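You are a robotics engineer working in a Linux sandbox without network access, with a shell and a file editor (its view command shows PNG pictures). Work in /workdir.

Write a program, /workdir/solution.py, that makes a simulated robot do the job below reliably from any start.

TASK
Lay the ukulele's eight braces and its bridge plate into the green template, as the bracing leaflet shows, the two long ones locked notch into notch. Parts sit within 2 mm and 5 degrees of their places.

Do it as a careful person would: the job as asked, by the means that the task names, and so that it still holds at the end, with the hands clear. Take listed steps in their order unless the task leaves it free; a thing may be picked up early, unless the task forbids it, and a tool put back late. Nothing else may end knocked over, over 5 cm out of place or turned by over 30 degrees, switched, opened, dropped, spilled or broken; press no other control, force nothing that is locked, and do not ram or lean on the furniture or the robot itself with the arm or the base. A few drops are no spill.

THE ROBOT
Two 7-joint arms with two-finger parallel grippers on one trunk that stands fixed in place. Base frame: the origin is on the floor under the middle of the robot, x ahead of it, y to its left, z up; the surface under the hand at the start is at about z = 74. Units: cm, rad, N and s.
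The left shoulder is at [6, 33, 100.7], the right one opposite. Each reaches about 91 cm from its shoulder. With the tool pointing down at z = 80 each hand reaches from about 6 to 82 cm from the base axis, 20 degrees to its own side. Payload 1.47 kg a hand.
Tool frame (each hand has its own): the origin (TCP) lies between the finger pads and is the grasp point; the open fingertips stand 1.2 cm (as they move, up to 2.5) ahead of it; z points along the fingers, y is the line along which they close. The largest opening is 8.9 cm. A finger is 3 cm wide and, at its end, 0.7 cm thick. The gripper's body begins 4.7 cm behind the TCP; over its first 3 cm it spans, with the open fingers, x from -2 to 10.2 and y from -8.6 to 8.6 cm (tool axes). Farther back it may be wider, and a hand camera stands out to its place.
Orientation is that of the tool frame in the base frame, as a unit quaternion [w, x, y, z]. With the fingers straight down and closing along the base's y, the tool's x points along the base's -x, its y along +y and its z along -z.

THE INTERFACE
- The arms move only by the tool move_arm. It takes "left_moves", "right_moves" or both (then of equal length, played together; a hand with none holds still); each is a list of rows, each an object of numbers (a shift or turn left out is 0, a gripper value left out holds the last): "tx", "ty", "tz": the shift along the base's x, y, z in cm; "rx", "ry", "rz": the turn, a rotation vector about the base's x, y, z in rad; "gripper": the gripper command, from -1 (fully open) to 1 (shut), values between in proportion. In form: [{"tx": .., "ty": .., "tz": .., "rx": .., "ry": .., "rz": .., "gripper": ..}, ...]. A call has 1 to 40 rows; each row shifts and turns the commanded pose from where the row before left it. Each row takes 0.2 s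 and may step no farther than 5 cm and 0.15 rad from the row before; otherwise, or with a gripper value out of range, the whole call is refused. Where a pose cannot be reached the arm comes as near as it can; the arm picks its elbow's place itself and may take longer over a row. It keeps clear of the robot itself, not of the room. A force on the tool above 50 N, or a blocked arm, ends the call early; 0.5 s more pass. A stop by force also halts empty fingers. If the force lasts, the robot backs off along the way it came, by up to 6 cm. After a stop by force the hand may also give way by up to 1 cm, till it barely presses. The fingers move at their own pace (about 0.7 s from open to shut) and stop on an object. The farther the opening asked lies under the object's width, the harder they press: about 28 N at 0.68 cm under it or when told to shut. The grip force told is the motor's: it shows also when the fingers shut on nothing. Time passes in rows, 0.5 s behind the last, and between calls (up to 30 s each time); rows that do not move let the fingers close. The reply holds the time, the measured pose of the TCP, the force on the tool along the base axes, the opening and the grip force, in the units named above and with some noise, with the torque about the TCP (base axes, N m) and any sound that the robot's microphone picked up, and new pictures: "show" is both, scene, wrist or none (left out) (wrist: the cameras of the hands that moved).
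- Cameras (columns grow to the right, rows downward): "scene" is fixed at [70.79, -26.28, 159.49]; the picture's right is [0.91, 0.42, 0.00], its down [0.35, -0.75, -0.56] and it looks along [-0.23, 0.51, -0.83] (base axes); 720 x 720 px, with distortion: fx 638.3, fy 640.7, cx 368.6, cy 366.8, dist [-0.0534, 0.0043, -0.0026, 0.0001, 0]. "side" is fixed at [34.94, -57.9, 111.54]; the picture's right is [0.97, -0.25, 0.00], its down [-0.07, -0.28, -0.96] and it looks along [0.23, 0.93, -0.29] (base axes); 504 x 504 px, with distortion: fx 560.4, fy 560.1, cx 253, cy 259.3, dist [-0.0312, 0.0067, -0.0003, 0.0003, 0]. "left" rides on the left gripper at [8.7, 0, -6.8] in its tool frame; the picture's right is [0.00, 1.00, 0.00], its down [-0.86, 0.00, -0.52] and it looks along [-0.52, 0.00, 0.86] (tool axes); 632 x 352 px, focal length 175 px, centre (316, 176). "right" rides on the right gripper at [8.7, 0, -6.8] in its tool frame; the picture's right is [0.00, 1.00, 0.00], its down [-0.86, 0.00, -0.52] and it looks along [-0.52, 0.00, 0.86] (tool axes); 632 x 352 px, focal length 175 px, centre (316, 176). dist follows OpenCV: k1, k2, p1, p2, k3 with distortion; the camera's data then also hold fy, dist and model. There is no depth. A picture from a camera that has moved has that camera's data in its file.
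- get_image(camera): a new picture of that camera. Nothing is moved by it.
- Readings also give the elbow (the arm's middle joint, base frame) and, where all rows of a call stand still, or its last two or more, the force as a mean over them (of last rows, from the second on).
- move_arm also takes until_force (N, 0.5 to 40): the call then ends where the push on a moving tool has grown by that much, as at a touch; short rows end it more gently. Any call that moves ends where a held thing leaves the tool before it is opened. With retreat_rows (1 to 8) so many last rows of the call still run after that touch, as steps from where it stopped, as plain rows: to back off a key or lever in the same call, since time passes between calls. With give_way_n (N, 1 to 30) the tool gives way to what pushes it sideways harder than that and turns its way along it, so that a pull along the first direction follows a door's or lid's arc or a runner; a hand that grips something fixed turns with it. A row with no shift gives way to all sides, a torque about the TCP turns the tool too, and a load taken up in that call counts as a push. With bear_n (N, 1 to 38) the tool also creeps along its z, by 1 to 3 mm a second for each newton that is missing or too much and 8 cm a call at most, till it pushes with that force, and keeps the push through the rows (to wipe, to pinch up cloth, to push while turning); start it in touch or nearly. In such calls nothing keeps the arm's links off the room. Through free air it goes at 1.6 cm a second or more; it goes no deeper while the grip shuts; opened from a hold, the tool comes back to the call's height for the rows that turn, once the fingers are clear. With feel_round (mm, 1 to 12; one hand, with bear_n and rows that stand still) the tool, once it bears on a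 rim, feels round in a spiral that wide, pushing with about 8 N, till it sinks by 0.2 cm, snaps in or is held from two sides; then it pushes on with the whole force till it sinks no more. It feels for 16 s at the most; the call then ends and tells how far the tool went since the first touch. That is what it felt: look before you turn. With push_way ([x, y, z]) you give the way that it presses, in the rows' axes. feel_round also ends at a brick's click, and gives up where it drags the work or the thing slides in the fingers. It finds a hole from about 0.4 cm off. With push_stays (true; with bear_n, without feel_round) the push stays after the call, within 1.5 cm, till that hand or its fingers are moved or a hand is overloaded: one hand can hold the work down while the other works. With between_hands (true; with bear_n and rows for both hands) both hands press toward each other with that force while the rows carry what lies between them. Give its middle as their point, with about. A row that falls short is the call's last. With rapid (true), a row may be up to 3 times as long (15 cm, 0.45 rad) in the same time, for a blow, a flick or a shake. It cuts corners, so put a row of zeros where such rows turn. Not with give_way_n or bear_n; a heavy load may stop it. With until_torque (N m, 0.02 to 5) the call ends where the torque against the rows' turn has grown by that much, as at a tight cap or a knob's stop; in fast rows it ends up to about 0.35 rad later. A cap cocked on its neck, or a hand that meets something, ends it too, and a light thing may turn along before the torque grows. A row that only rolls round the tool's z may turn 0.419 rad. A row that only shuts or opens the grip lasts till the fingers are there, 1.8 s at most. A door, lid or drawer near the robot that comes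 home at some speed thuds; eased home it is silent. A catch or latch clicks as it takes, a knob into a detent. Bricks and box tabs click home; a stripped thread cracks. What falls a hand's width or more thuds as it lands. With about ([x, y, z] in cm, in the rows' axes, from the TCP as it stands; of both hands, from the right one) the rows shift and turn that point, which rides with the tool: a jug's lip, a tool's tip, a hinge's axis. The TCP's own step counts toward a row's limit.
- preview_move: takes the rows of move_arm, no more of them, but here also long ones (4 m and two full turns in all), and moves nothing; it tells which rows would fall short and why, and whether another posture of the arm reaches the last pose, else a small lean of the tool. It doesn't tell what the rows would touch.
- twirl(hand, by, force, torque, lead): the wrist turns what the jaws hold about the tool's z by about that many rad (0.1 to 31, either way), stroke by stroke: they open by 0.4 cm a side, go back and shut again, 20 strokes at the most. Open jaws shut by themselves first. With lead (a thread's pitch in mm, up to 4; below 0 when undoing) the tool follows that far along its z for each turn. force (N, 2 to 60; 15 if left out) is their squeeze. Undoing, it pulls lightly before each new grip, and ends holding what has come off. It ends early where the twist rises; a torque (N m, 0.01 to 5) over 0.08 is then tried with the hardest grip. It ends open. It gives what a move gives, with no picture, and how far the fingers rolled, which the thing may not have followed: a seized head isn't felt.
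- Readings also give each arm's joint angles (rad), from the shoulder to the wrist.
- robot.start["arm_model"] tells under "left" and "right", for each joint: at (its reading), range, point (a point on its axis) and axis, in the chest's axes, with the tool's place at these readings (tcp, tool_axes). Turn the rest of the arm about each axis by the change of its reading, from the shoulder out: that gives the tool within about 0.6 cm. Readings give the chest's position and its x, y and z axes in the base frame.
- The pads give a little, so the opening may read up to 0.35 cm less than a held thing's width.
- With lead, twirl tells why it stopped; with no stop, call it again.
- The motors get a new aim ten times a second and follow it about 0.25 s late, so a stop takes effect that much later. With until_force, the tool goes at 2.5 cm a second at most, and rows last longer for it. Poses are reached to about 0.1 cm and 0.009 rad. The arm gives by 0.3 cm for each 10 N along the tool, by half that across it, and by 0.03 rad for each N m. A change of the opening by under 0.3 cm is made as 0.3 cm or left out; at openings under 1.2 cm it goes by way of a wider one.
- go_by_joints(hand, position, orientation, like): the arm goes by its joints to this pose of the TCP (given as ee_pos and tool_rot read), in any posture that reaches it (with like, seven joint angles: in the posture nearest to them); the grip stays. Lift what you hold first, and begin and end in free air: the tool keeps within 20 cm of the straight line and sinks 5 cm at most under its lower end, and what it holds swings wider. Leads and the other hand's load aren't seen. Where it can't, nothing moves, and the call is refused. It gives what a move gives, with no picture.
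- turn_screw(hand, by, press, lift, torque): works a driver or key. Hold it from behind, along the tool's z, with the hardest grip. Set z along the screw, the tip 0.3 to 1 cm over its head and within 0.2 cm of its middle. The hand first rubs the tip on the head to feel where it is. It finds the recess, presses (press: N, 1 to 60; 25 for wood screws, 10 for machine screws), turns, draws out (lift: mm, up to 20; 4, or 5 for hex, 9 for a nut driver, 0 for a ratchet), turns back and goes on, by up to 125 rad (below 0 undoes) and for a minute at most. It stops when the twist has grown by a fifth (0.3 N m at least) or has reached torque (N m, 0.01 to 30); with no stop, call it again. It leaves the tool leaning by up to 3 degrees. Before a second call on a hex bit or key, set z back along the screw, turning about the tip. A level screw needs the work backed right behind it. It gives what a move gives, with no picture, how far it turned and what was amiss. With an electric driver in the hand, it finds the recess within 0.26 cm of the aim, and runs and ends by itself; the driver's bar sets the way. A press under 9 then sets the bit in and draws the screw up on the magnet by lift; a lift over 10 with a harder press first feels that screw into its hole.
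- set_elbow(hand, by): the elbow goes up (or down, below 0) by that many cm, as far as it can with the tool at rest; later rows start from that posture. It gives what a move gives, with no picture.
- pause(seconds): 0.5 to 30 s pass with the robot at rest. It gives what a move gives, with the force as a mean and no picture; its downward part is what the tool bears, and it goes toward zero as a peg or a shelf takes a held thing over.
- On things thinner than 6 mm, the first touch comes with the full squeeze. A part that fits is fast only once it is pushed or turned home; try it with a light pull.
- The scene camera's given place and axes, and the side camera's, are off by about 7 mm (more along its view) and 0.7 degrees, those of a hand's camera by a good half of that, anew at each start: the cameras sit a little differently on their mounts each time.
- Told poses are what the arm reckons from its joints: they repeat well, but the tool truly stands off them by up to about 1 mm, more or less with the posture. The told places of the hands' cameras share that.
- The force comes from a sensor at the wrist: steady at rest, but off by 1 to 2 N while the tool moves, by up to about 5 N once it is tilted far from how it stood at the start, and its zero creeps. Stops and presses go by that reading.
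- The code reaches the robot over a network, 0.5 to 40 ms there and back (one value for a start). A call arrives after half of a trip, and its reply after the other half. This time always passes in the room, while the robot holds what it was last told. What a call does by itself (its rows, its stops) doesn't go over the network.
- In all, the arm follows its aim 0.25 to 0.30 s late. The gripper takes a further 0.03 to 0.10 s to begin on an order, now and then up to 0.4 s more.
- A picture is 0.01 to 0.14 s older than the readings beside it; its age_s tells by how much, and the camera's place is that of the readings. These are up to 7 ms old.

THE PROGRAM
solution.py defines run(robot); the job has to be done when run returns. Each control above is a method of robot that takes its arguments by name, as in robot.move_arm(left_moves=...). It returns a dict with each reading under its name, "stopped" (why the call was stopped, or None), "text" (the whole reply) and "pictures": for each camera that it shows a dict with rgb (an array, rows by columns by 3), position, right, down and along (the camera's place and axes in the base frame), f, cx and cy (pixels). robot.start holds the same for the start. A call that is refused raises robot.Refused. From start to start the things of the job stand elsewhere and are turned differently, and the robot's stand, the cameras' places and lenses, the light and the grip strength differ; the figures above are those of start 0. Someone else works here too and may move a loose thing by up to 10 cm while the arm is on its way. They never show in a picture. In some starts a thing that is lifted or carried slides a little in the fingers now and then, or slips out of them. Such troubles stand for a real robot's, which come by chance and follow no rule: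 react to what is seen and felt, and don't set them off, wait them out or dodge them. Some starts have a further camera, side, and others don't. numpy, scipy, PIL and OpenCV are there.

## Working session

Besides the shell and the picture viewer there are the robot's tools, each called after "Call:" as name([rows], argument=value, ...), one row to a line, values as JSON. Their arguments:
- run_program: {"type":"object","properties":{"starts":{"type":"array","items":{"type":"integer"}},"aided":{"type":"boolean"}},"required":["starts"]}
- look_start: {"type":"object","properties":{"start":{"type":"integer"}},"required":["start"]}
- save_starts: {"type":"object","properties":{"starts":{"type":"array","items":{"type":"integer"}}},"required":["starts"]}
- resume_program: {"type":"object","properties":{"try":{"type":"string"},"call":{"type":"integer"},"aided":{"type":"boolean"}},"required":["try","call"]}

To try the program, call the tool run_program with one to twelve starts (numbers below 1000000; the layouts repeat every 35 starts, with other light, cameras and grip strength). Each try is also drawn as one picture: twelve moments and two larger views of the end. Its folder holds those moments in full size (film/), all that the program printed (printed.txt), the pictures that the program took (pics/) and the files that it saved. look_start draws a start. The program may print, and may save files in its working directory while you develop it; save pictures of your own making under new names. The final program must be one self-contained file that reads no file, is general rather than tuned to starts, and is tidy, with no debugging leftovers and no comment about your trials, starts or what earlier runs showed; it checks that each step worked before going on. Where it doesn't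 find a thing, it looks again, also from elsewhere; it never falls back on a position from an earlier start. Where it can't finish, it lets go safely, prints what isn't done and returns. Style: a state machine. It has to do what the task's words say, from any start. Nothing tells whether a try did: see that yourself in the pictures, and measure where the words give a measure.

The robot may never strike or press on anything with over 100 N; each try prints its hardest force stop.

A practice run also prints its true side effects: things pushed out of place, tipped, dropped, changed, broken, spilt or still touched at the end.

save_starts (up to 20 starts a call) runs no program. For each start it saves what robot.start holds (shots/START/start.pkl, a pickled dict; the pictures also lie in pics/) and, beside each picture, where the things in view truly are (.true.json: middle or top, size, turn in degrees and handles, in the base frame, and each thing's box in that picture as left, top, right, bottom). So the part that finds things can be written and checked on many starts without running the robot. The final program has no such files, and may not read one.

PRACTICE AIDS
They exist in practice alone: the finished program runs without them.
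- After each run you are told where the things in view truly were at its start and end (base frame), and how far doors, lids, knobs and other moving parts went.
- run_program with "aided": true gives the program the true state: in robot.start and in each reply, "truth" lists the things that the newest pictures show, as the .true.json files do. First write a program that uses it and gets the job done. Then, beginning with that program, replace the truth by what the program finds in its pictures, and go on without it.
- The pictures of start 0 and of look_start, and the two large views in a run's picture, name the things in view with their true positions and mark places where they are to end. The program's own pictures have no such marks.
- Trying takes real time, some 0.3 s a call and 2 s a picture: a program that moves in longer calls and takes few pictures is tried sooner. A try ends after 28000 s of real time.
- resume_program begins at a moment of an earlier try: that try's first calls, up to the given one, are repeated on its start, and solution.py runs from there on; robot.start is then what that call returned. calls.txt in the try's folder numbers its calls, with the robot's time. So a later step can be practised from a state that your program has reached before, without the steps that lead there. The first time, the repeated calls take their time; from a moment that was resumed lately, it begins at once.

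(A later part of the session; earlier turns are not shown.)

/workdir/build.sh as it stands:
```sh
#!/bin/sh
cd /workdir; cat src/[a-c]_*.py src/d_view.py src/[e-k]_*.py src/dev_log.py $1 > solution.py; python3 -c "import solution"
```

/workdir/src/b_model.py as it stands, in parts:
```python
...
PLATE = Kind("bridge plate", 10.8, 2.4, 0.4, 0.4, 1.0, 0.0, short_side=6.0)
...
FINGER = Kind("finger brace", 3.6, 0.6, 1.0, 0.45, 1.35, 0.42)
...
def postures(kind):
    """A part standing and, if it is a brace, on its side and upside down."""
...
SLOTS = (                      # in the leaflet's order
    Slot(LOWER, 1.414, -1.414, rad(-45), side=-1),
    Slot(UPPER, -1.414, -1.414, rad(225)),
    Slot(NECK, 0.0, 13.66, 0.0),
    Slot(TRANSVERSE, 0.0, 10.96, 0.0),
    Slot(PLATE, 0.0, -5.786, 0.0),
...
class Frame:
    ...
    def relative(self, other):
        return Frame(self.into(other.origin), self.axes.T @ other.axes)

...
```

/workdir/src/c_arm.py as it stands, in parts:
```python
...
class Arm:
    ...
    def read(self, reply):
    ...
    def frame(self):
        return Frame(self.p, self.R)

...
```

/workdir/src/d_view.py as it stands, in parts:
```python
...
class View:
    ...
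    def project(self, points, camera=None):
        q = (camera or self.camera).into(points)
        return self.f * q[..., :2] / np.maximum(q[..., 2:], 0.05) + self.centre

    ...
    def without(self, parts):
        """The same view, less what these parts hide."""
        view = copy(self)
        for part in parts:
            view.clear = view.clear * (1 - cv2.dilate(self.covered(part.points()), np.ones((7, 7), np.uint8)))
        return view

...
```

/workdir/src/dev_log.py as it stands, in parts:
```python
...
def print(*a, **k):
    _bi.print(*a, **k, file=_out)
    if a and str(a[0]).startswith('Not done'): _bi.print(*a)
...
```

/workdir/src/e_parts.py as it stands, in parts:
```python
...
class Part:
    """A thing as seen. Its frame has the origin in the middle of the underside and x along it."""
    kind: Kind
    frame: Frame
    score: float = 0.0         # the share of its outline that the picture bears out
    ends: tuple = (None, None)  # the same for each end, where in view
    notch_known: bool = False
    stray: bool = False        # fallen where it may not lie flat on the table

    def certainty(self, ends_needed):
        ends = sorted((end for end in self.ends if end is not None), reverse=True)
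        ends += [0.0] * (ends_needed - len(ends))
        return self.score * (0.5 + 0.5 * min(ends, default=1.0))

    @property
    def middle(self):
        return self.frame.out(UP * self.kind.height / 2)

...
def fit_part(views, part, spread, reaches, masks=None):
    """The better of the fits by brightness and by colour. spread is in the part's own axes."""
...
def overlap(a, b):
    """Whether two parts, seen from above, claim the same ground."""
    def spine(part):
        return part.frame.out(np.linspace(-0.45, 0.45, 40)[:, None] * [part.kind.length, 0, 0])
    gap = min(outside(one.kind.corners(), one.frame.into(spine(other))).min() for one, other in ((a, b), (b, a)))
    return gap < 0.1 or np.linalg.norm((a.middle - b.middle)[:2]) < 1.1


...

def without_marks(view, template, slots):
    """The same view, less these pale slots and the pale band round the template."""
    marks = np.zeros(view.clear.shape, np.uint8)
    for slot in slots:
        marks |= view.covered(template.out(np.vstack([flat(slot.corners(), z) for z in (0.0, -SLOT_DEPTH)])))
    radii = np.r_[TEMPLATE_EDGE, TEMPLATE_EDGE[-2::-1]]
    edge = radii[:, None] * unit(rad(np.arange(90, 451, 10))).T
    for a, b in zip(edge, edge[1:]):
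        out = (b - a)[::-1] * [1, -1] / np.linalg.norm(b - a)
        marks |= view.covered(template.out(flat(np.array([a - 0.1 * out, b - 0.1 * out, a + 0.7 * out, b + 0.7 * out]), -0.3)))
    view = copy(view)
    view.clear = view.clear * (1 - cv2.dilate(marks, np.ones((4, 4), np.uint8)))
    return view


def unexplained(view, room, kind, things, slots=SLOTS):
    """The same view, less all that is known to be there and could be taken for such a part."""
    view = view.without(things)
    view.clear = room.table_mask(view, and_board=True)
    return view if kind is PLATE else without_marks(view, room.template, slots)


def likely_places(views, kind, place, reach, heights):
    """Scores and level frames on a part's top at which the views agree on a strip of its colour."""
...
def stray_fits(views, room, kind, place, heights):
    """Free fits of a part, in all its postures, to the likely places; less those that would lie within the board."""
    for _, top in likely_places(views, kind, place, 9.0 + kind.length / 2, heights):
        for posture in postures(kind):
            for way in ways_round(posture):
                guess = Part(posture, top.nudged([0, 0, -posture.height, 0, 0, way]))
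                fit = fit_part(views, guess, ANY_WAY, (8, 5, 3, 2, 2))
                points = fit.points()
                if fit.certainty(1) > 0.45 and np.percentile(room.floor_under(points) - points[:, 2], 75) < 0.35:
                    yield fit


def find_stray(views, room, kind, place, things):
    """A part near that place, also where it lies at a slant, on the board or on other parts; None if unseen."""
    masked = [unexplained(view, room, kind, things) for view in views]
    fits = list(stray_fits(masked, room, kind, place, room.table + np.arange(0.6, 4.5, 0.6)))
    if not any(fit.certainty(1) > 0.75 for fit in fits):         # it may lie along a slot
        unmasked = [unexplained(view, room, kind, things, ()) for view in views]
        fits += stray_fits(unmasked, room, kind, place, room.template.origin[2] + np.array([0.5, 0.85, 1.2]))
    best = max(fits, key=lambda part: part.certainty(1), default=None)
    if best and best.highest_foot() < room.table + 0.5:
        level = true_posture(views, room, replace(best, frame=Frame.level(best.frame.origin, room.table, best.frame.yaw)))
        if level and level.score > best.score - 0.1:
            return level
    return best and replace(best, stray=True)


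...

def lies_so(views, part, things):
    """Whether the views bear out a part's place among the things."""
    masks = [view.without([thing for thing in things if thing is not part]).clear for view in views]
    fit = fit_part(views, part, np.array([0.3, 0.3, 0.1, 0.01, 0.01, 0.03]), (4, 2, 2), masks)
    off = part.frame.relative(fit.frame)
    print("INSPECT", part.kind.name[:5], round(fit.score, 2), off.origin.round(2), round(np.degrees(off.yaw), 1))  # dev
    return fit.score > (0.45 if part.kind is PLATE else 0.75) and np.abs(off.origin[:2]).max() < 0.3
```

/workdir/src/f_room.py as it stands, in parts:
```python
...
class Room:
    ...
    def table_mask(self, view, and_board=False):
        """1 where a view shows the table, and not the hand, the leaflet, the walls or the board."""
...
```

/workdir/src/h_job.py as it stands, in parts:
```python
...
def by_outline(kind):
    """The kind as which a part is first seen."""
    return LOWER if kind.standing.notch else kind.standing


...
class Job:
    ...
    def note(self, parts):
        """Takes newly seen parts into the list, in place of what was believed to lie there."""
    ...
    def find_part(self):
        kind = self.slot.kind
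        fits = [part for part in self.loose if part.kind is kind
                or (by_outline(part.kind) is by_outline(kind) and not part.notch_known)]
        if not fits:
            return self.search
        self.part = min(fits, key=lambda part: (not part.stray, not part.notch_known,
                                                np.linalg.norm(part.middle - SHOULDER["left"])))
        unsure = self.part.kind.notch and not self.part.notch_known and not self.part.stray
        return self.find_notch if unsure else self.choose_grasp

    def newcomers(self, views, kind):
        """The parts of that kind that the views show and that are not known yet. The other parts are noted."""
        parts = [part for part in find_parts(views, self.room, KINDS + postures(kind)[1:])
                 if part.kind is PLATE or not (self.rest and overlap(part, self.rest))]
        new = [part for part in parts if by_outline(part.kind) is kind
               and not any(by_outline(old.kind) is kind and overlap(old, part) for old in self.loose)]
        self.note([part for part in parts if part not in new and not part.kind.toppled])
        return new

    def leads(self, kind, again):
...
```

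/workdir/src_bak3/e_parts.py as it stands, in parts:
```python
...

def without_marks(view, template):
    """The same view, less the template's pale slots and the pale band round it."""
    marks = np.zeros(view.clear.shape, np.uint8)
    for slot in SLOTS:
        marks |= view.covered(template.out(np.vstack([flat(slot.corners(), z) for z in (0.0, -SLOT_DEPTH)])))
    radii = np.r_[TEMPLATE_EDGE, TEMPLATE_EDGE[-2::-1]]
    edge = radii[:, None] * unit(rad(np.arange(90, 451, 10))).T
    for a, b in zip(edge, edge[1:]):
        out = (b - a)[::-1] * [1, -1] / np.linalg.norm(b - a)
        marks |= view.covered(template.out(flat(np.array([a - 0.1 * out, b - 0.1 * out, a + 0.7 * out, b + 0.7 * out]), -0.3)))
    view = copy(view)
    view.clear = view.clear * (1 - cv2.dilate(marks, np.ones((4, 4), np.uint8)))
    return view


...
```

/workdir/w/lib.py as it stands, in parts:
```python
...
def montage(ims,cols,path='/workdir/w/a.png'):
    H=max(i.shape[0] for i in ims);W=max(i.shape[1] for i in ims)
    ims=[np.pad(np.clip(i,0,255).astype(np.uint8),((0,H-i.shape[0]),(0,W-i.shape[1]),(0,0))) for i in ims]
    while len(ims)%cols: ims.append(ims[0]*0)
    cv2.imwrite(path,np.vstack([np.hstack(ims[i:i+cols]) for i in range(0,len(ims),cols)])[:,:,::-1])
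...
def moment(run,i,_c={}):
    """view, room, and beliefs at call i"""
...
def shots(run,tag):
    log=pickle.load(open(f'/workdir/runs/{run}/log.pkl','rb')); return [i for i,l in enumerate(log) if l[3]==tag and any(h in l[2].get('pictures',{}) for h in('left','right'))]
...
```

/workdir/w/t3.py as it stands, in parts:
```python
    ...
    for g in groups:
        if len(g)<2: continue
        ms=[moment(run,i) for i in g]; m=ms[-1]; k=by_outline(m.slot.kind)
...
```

View /workdir/w/a.png

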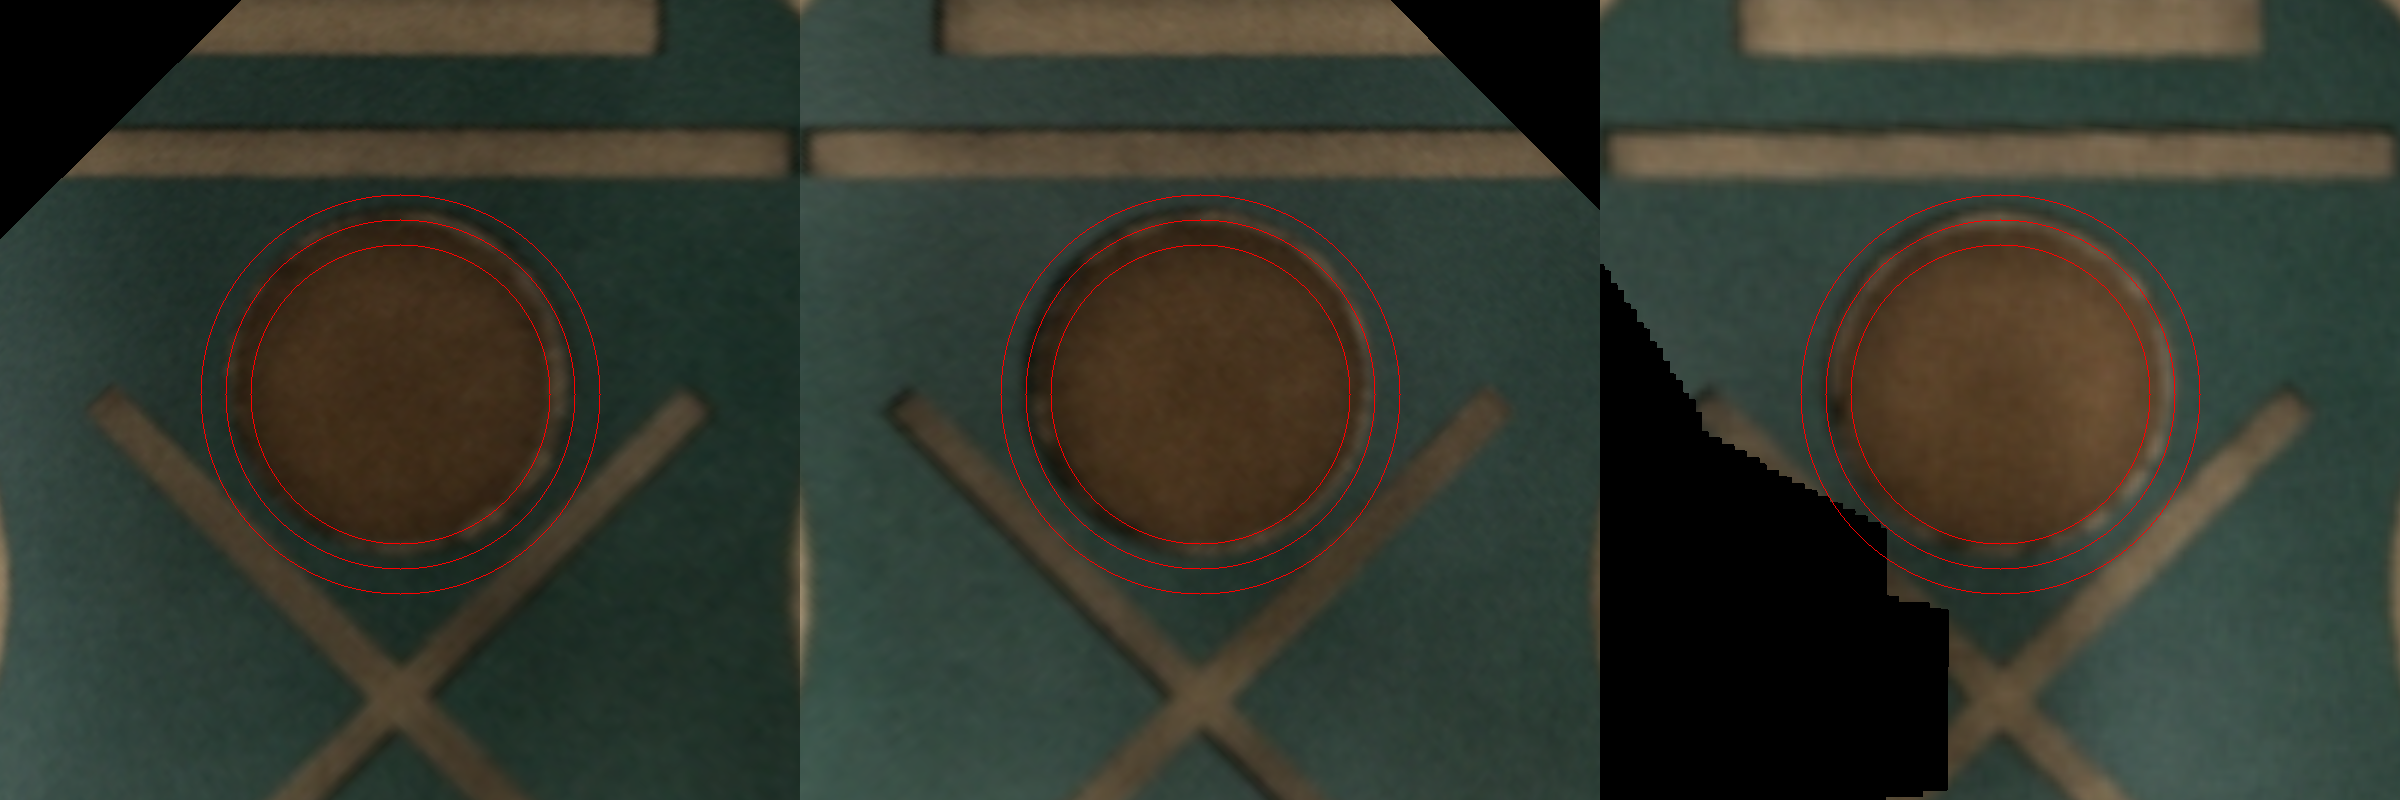

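```bash
cd /workdir && rm -rf src_bak5 && cp -r src src_bak5 && ls runs | sed 's/_.*//' | uniq -c | tr '\n' ' ' ; sed -i 's/        if len(g)<2: continue/        if len(g)<2 or (os.environ.get("K") and not moment(run,g[-1]).slot.kind.name.startswith(os.environ["K"])): continue/' w/t3.py; (K=finger timeout 500 python3 w/t3.py '02[2-8]_*' '01[5-9]_*' 2>&1 | cut -c1-200) > w/before.txt; cat w/before.txt
```

```text
      1 003       1 004       1 005       1 006       1 007       1 008       8 009       2 010       2 011       1 012       8 013       8 014       4 015       4 016       3 017       1 018       1 019       6 020       8 021       6 022       3 023       3 024       8 025      10 026      12 027       8 028 017_start8 242 finger b ([55.8, 4.2, 74.3], -27.0, 90) => None 3s
022_start1 352 finger b ([70.0, 21.7, 76.5], -129.0, 90) => ([70.1, 21.6, 76.5], 51, 'side', True, 1.0) 1s
022_start4 552 finger b ([70.2, 21.2, 76.5], 55.0, 90) => ([70.3, 21.1, 76.5], -125, 'side', True, 1.0) 2s
022_start5 297 finger b ([54.0, 20.8, 76.5], -23.0, 90) => ([54.0, 20.5, 76.5], 157, 'side', True, 0.97) 1s
022_start5 301 finger b ([69.4, 21.8, 76.4], 45.0, 0) => None 2s
022_start5 331 finger b ([69.4, 21.8, 76.4], 45.0, 0) => None 2s
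022_start5 359 finger b ([69.4, 21.8, 76.4], 45.0, 0) => None 2s
022_start5 379 finger b ([69.4, 21.8, 76.4], 45.0, 0) => ([73.6, 5.9, 75.1], 19, 'inv', True, 0.47) 2s
022_start5 405 finger b ([69.4, 21.8, 76.4], 45.0, 0) => None 2s
025_start14 468 finger b ([52.3, 28.4, 76.4], -151.0, 90) => ([52.3, 28.4, 76.3], -150, 'side', True, 1.0) 1s
025_start14 483 finger b ([42.0, 30.0, 74.3], -151.0, 90) => ([42.0, 29.9, 74.3], -151, 'side', False, 1.0) 1s
025_start14 506 finger b ([42.2, 19.0, 74.5], -174.0, 0) => ([42.2, 19.1, 74.5], 6, 'up', False, 1.0) 1s
025_start22 399 finger b ([66.1, 23.6, 77.2], -140.0, 92) => ([66.1, 23.5, 77.2], 41, 'side', True, 1.0) 1s
025_start22 414 finger b ([42.4, 17.4, 74.3], -135.0, 90) => ([42.4, 17.4, 74.3], 44, 'side', False, 1.0) 1s
025_start22 451 finger b ([44.8, -0.2, 74.5], -180.0, 0) => ([44.9, -0.2, 74.5], 0, 'up', False, 1.0) 1s
025_start24 433 finger b ([54.2, 22.7, 76.5], -80.0, 90) => ([54.1, 22.7, 76.5], -82, 'side', True, 1.0) 1s
025_start24 448 finger b ([42.0, 23.8, 74.3], -82.0, 90) => ([42.0, 23.8, 74.3], -82, 'side', False, 1.0) 1s
025_start24 483 finger b ([44.7, -0.3, 74.5], 0.0, 0) => ([44.6, -0.3, 74.5], 0, 'up', False, 1.0) 1s
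025_start26 433 finger b ([70.9, 30.1, 76.1], 78.0, 90) => None 2s
025_start26 492 finger b ([69.4, 21.8, 76.4], -135.0, 0) => None 0s
025_start26 518 finger b ([69.4, 21.8, 76.4], -135.0, 0) => None 0s
025_start26 542 finger b ([69.4, 21.8, 76.4], -135.0, 0) => None 0s
025_start26 555 finger b ([70.9, 30.1, 76.1], 78.0, 90) => None 2s
025_start26 582 finger b ([70.9, 30.1, 76.1], 78.0, 90) => ([59.5, 31.3, 76.3], 122, 'up', True, 0.53) 1s
025_start26 603 finger b ([70.9, 30.1, 76.1], 78.0, 90) => None 1s
025_start26 616 finger b ([69.4, 21.8, 76.4], -135.0, 0) => None 2s
025_start26 637 finger b ([69.4, 21.8, 76.4], -135.0, 0) => None 2s
025_start26 659 finger b ([69.4, 21.8, 76.4], -135.0, 0) => ([75.0, 6.6, 75.0], 35, 'inv', True, 0.47) 2s
025_start26 687 finger b ([69.4, 21.8, 76.4], -135.0, 0) => ([72.6, 10.6, 76.1], 113, 'side', True, 0.77) 1s
025_start7 438 finger b ([42.0, 25.7, 74.5], 135.0, 0) => ([42.0, 25.8, 74.5], 135, 'up', False, 1.0) 1s
026_start0 235 finger b ([62.7, -5.4, 74.5], 99.0, 0) => None 2s
026_start21 311 finger b ([69.4, 26.8, 76.4], -135.0, 0) => None 2s
026_start21 331 finger b ([69.4, 26.8, 76.4], -135.0, 0) => ([52.6, 26.6, 77.3], 104, 'inv', True, 0.59) 2s
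026_start21 379 finger b ([42.0, 1.9, 74.5], 0.0, 0) => ([42.0, 1.9, 74.5], 0, 'up', False, 1.0) 1s
027_start41 287 finger b ([35.0, 8.0, 74.5], 133.0, 0) => ([34.9, 8.0, 74.5], 133, 'up', False, 1.0) 1s
027_start42 200 finger b ([61.5, 22.7, 76.5], -173.0, 90) => ([61.5, 22.6, 76.6], -174, 'side', True, 1.0) 1s
027_start42 217 finger b ([57.3, 4.8, 74.3], -173.0, 90) => ([57.2, 4.7, 74.4], -173, 'side', False, 1.0) 1s
027_start42 277 finger b ([42.1, 1.6, 74.5], 0.0, 0) => ([42.0, 1.5, 74.6], 0, 'up', False, 1.0) 1s
027_start45 242 finger b ([75.1, 4.1, 74.5], -173.0, 0) => None 2s
028_start46 414 finger b ([61.2, 25.5, 76.8], 29.0, 180) => ([68.6, 25.7, 75.9], 72, 'side', True, 0.55) 2s
028_start46 422 finger b ([61.2, 25.5, 76.8], 29.0, 180) => None 2s
028_start48 300 finger b ([42.0, 25.6, 74.5], -44.0, 0) => ([42.1, 25.6, 74.5], 136, 'up', False, 1.0) 1s
028_start48 340 finger b ([54.0, 16.9, 76.7], -163.0, 0) => ([64.9, 36.5, 75.9], 78, 'up', True, 0.54) 2s
028_start48 351 finger b ([69.4, 26.9, 76.4], 45.0, 0) => ([62.2, 40.1, 76.0], 177, 'up', True, 0.5) 2s
028_start48 361 finger b ([69.4, 26.9, 76.4], 45.0, 0) => ([64.9, 37.7, 76.0], 102, 'up', True, 0.56) 2s
028_start48 370 finger b ([69.4, 26.9, 76.4], 45.0, 0) => None 2s
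028_start48 394 finger b ([69.4, 26.9, 76.4], 45.0, 0) => ([54.6, 28.5, 76.6], 89, 'inv', True, 0.5) 2s
028_start48 421 finger b ([69.4, 26.9, 76.4], 45.0, 0) => None 1s
028_start48 441 finger b ([42.0, 16.6, 74.5], -162.0, 0) => ([42.0, 16.6, 74.5], 18, 'up', False, 1.0) 1s
028_start49 542 finger b ([65.6, -6.0, 74.5], -35.0, 0) => ([65.7, -6.0, 74.5], 145, 'up', False, 1.0) 1s
028_start49 586 finger b ([65.4, -10.4, 74.5], 141.0, 0) => ([65.5, -10.4, 74.5], 141, 'up', False, 1.0) 1s
028_start50 342 finger b ([67.4, -8.9, 74.5], -32.0, 0) => ([67.8, -8.8, 74.4], 149, 'up', False, 1.0) 1s
028_start50 353 finger b ([67.4, -8.9, 74.5], -32.0, 0) => ([67.4, -8.8, 74.4], 149, 'up', False, 1.0) 1s
028_start50 366 finger b ([67.4, -8.9, 74.5], -32.0, 0) => ([67.7, -8.9, 74.4], 148, 'up', False, 1.0) 1s
028_start52 820 finger b ([43.6, 2.7, 74.3], 89.0, 90) => ([43.6, 2.7, 74.3], -91, 'side', False, 1.0) 1s
028_start52 847 finger b ([41.9, -3.0, 74.5], 179.0, 0) => ([41.9, -3.1, 74.5], -1, 'up', False, 1.0) 1s
028_start52 883 finger b ([56.3, -1.3, 74.3], -85.0, 90) => None 2s
028_start52 901 finger b ([56.3, -1.3, 74.3], -85.0, 90) => ([56.5, -1.3, 74.3], -85, 'side', False, 1.0) 1s
028_start52 928 finger b ([44.9, -0.1, 74.5], 0.0, 0) => None 2s
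028_start53 458 finger b ([58.0, -13.6, 74.5], 151.0, 0) => ([62.8, 6.2, 75.4], 156, 'side', True, 0.51) 2s
028_start54 508 finger b ([54.8, 9.4, 76.7], -85.0, 0) => ([54.7, 9.4, 76.9], 94, 'up', True, 1.0) 2s
028_start54 523 finger b ([54.0, -0.3, 74.5], -86.0, 0) => None 2s
```

```bash
cd /workdir && cat > w/q8.py <<'E'
exec(open('/workdir/w/lib.py').read())
ims=[]
for run,g,c in (('025_start26',433,(70.9,30.1,76.1)),('025_start26',555,(70.9,30.1,76.1)),('028_start48',340,(54.0,16.9,76.7)),('028_start46',414,(61.2,25.5,76.8))):
    I=[i for i in shots(run,'lost')+shots(run,'examine') if g<=i<g+9][:3]
    for i in I:
        m=moment(run,i); v=m.view; q=v.project(np.array([c]))[0].astype(int)
        u=unexplained(v,m.room,FINGER,m.loose+list(m.laid.values()))
        im=np.pad(v.rgb*1.3*(.7+.3*u.clear[...,None]),((60,60),(60,60),(0,0)))
        q=np.clip(q,0,[631,351])
        ims.append(cv2.resize(im[q[1]+10:q[1]+110,q[0]:q[0]+120],None,fx=3.5,fy=3.5,interpolation=cv2.INTER_CUBIC))
    while len(ims)%3: ims.append(ims[0]*0)
montage(ims,3)
E
python3 w/q8.py
```

```text
(no output)
```

View /workdir/w/a.png

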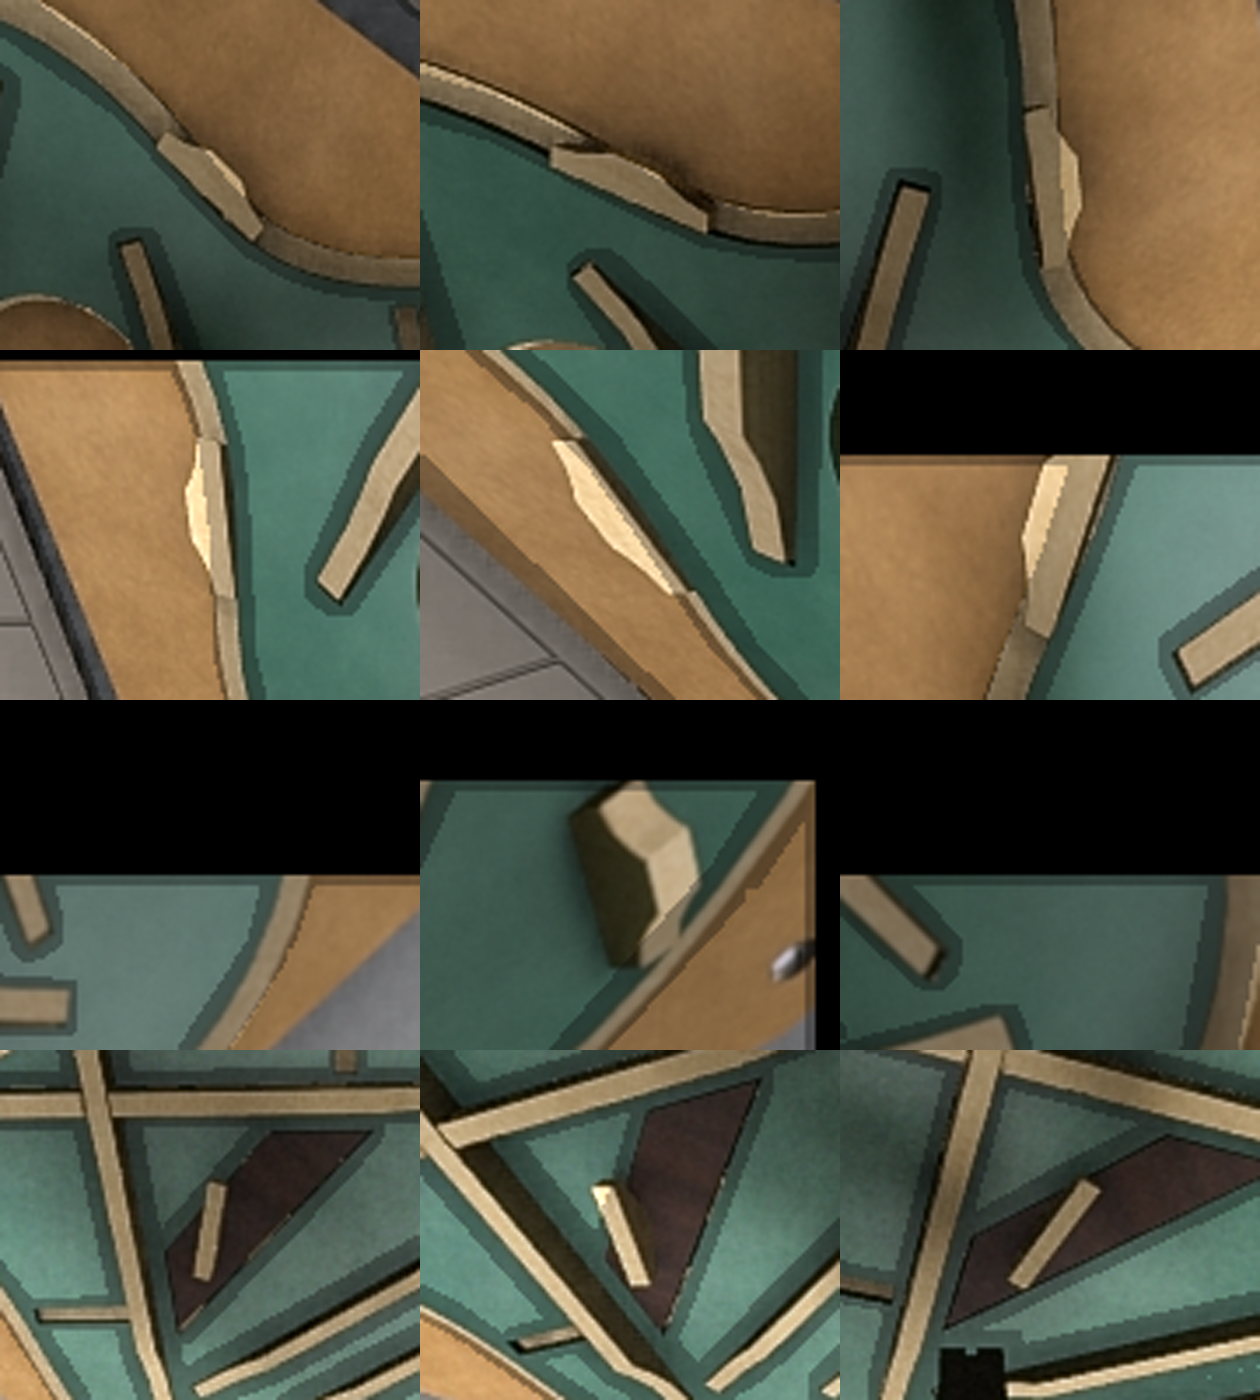

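```bash
cd /workdir && python3 - <<'E'
import re
p='src/e_parts.py'; s=open(p).read()
s=s.replace('''def without_marks(view, template, slots):
    """The same view, less these pale slots and the pale band round the template."""
    marks = np.zeros(view.clear.shape, np.uint8)
    for slot in slots:''','''def without_marks(view, template):
    """The same view, less the pale slots and the pale band round the template."""
    marks = np.zeros(view.clear.shape, np.uint8)
    for slot in SLOTS:''')
s=s.replace('''def unexplained(view, room, kind, things, slots=SLOTS):
    """The same view, less all that is known to be there and could be taken for such a part."""
    view = view.without(things)
    view.clear = room.table_mask(view, and_board=True)
    return view if kind is PLATE else without_marks(view, room.template, slots)''','''def unexplained(view, room, kind, things, keep_marks=False):
    """The same view, less all that is known to be there and could be taken for such a part."""
    view = view.without([thing for thing in things if thing.kind is not PLATE])
    view.clear = room.table_mask(view, and_board=True)
    return view if keep_marks or kind is PLATE else without_marks(view, room.template)''')
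s=s.replace('''    for _, top in likely_places(views, kind, place, 9.0 + kind.length / 2, heights):''','''    enough = 0.65 if kind is FINGER else 0.45
    for _, top in likely_places(views, kind, place, 9.0 + kind.length / 2, heights):''')
s=s.replace("if fit.certainty(1) > 0.45 and np.percentile","if fit.certainty(1) > enough and np.percentile")
s=s.replace('''         # it may lie along a slot
        unmasked = [unexplained(view, room, kind, things, ()) for view in views]
        fits += stray_fits(unmasked, room, kind, place, room.template.origin[2] + np.array([0.5, 0.85, 1.2]))''','''         # it may lie along a slot or the band
        unmasked = [unexplained(view, room, kind, things, keep_marks=True) for view in views]
        fits += stray_fits(unmasked, room, kind, place, room.template.origin[2] + np.array([0.15, 0.5, 0.85, 1.2]))''')
open(p,'w').write(s)
E
(K=finger timeout 550 python3 w/t3.py '02[2-8]_*' '01[5-9]_*' 2>&1 | cut -c1-200) > w/after.txt; diff <(sed 's/ [0-9]*s$//' w/before.txt) <(sed 's/ [0-9]*s$//' w/after.txt) | grep '^>' 
```

```text
> 022_start4 552 finger b ([70.2, 21.2, 76.5], 55.0, 90) => ([70.3, 21.1, 76.5], -126, 'side', True, 1.0)
> 022_start5 379 finger b ([69.4, 21.8, 76.4], 45.0, 0) => None
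> 025_start26 433 finger b ([70.9, 30.1, 76.1], 78.0, 90) => ([70.9, 30.0, 76.0], -102, 'side', True, 0.98)
> 025_start26 582 finger b ([70.9, 30.1, 76.1], 78.0, 90) => None
> 025_start26 637 finger b ([69.4, 21.8, 76.4], -135.0, 0) => ([73.1, 10.7, 75.4], -123, 'side', True, 0.96)
> 025_start26 659 finger b ([69.4, 21.8, 76.4], -135.0, 0) => None
> 026_start21 331 finger b ([69.4, 26.8, 76.4], -135.0, 0) => None
> 027_start42 200 finger b ([61.5, 22.7, 76.5], -173.0, 90) => ([61.5, 22.6, 76.6], -173, 'side', True, 1.0)
> 028_start46 414 finger b ([61.2, 25.5, 76.8], 29.0, 180) => ([61.1, 25.5, 76.8], 29, 'inv', True, 1.0)
> 028_start46 422 finger b ([61.2, 25.5, 76.8], 29.0, 180) => ([61.1, 25.5, 76.8], 29, 'inv', True, 1.0)
> 028_start48 340 finger b ([54.0, 16.9, 76.7], -163.0, 0) => None
> 028_start48 351 finger b ([69.4, 26.9, 76.4], 45.0, 0) => None
> 028_start48 361 finger b ([69.4, 26.9, 76.4], 45.0, 0) => ([54.0, 44.9, 75.8], 44, 'side', True, 0.69)
> 028_start48 394 finger b ([69.4, 26.9, 76.4], 45.0, 0) => None
> 028_start53 458 finger b ([58.0, -13.6, 74.5], 151.0, 0) => None
> 028_start54 508 finger b ([54.8, 9.4, 76.7], -85.0, 0) => ([54.7, 9.4, 76.9], 94, 'up', True, 0.95)
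```

```bash
cd /workdir && sed -i "s/^for run,g,c in .*/for run,g,c in (('025_start26',637,(73.1,10.7,75.4)),('025_start26',687,(72.6,10.6,76.1)),('028_start48',361,(54,44.9,75.8))):/" w/q8.py && python3 w/q8.py
```

```text
(no output)
```

View /workdir/w/a.png

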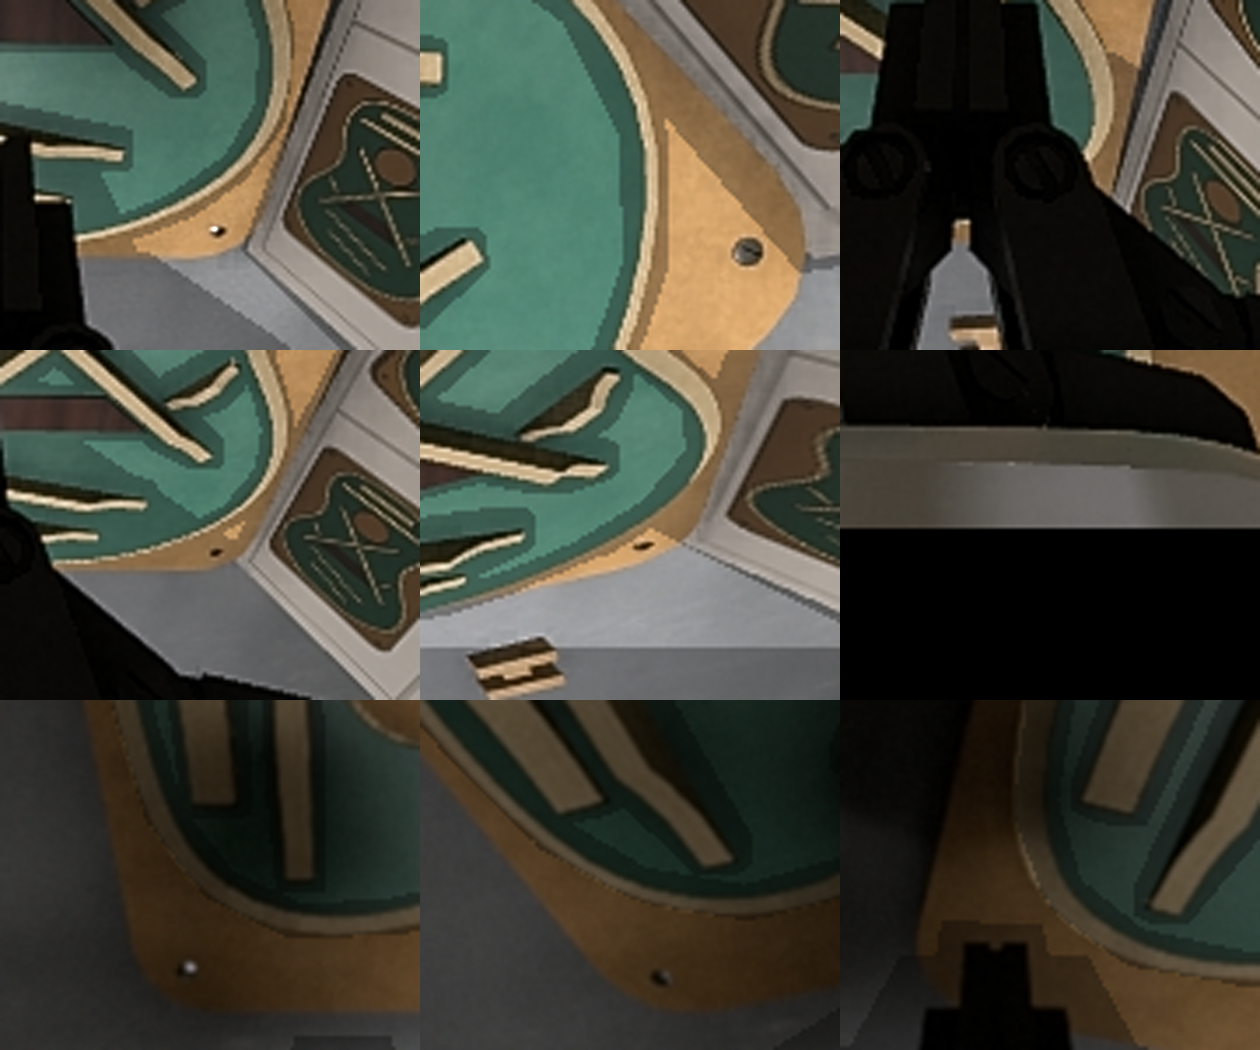

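```bash
cd /workdir && python3 - <<'E'
p='src/e_parts.py'; s=open(p).read()
s=s.replace('''    stray: bool = False        # fallen where it may not lie flat on the table
''','''    stray: bool = False        # fallen where it may not lie flat on the table
    glimpsed: bool = False     # seen in passing at a new place, where it may not be standing
''')
old=s[s.index('def lies_so('):]
new='''def lies_so(views, part, things):
    """Whether the views bear out a part's place among the things, and that it is the right way up."""
    masks = [view.without([thing for thing in things if thing is not part]).clear for view in views]
    fit, overturned = (fit_part(views, Part(kind, part.frame), np.array([0.3, 0.3, rise, 0.01, 0.01, 0.03]), (4, 2, 2), masks)
                       for kind, rise in ((part.kind, 0.1), (postures(part.kind)[-1], 0.01)))
    off = part.frame.relative(fit.frame)
    print("INSPECT", part.kind.name[:5], round(fit.score, 2), off.origin.round(2), round(np.degrees(off.yaw), 1), round(overturned.score, 2))  # dev
    enough = 0.45 if part.kind is PLATE else max(0.72, overturned.score - 0.08)
    return fit.score > enough and np.abs(off.origin[:2]).max() < 0.3
'''
s=s.replace(old,new)
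open(p,'w').write(s)
p='src/h_job.py'; s=open(p).read()
s=s.replace('''        self.note([part for part in parts if part not in new and not part.kind.toppled])
        return new
''','''        settled = [old for old in self.loose if not (old.glimpsed or old.stray or old.kind.toppled)]
        self.note([replace(part, glimpsed=not any(by_outline(old.kind) is part.kind and overlap(old, part) for old in settled))
                   for part in parts if part not in new and not part.kind.toppled])
        return new
''')
s=s.replace('''        unsure = self.part.kind.notch and not''','''        if self.part.glimpsed:
            return self.examine
        unsure = self.part.kind.notch and not''')
open(p,'w').write(s)
E
cat w/sum.py | head -40; ./build.sh
```

```text
# short account of runs: only what is unusual
import sys,glob,re,pickle,numpy as np
SEAT={'lower cross brace':[(63.41,24.29,76.6,-45,360)],'upper cross brace':[(60.59,24.29,76.6,-135,360)],'transverse bar':[(62,36.66,76.65,0,180)],'neck brace':[(62,39.36,76.25,0,180)],'bridge plate':[(62,19.91,76.08,-90,360)],'long tone bar':[(61.6,14.73,76.5,-14,180)],'short tone bar':[(61.4,11.33,76.45,-14,180)],'finger brace':[(69.43,21.91,76.38,45,180),(54.57,21.91,76.38,135,180)]}
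def verdict(d):
    log=pickle.load(open(d+'/log.pkl','rb')); S=pickle.load(open(d+'/snap.pkl','rb')); dy=5*((S[max(S)]['template'] or [[0,0]])[0][1]>28); bad=[]
    if not any('truth' in l[2] for l in log): return ''
    for n,seats in SEAT.items():
        T=next((T for l in log[::-1] for T in [[t for t in l[2].get('truth',[]) if t['name']==n]] if len(T)==len(seats)),[])
        for x,y,z,a,per in seats:
            t=min(T,key=lambda t:np.hypot(t['centre'][0]-x,t['centre'][1]-y-dy),default=None)
            if not t or np.linalg.norm(np.subtract(t['centre'],(x,y+dy,z)))>0.2 or t['tilt']>1 or abs((t['yaw']-a+per/2)%per-per/2)>3: bad.append((n,t and (t['centre'],t['yaw'],t['tilt'])))
    return 'BAD '+str(bad) if bad else 'ALL SEATED'
for d in sorted(glob.glob(f'/workdir/runs/{sys.argv[1]}_*'),key=lambda d:int(d.split('start')[1])):
    t=open(d+'/dev.txt').read(); print('==',d.split('/')[-1],verdict(d))
    t=re.sub(r'notch [-\d. ]+\n','',t)
    t=re.sub(r'SEEN [a-z ]{8} (-?0\.[012] ){3}yaw-?[012] tilt 0; ','',t)
    t=re.sub(r'HELD [a-z ]{8} (-?0\.[012] ){3}yaw-?[012] tilt [0-3]\n','',t)
    t=re.sub(r'off \[ ?-?0\.[0-4]? +-?0\.[0-4]? ?\] (0\.[7-9]\d?|1\.0) ','',t)
    t=re.sub(r'down \[( *-?0\.([01]\d?)? *){3}\] ','',t)
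    t=re.sub(r'aside \[( *-?0\.([01]\d?)? *){3}\] ','',t)
    t=re.sub(r'([ABRD] [-\d. ]+F[-\d,]+ \| )+PRESS -?0\.0\d\n','ok ',t)
    t=re.sub(r'INSPECT [a-z ]{5} (0\.[7-9]\d?|1\.0) \[( *-?0\.([012]\d?)? *){3}\] -?0\.\d\n','i',t)
    t=re.sub(r'time: [\d.]+\n(?:(?:left|right|lef|rig)[^\n]*\n?|l\n|r\n)*','',t)
    t=re.sub(r'A [-0-9. ]*F[-0-9,]* \| B[^\n]*\| R','A..R',t)
    t=t.replace('; the commanded pose is now the measured one','').replace('stopped in ','')
    t=re.sub(r'FOUND +\[[^\]]*\] -?\d+ 0 (1\.0|0\.[89]\d?) ?','F ',t)
    t=re.sub(r'\n> \d+ (set_aside|dropped|missed) [a-z ]{10}',lambda m:' <'+m[1][:4]+'>',t)
    L=re.sub(r'\n+','\n',t).strip().split('\n'); n=int(sys.argv[2]) if len(sys.argv)>2 else 16
    print('\n'.join(l[:330] for l in L[:n])+('\n...%d more'%(len(L)-n))*(len(L)>n))
```

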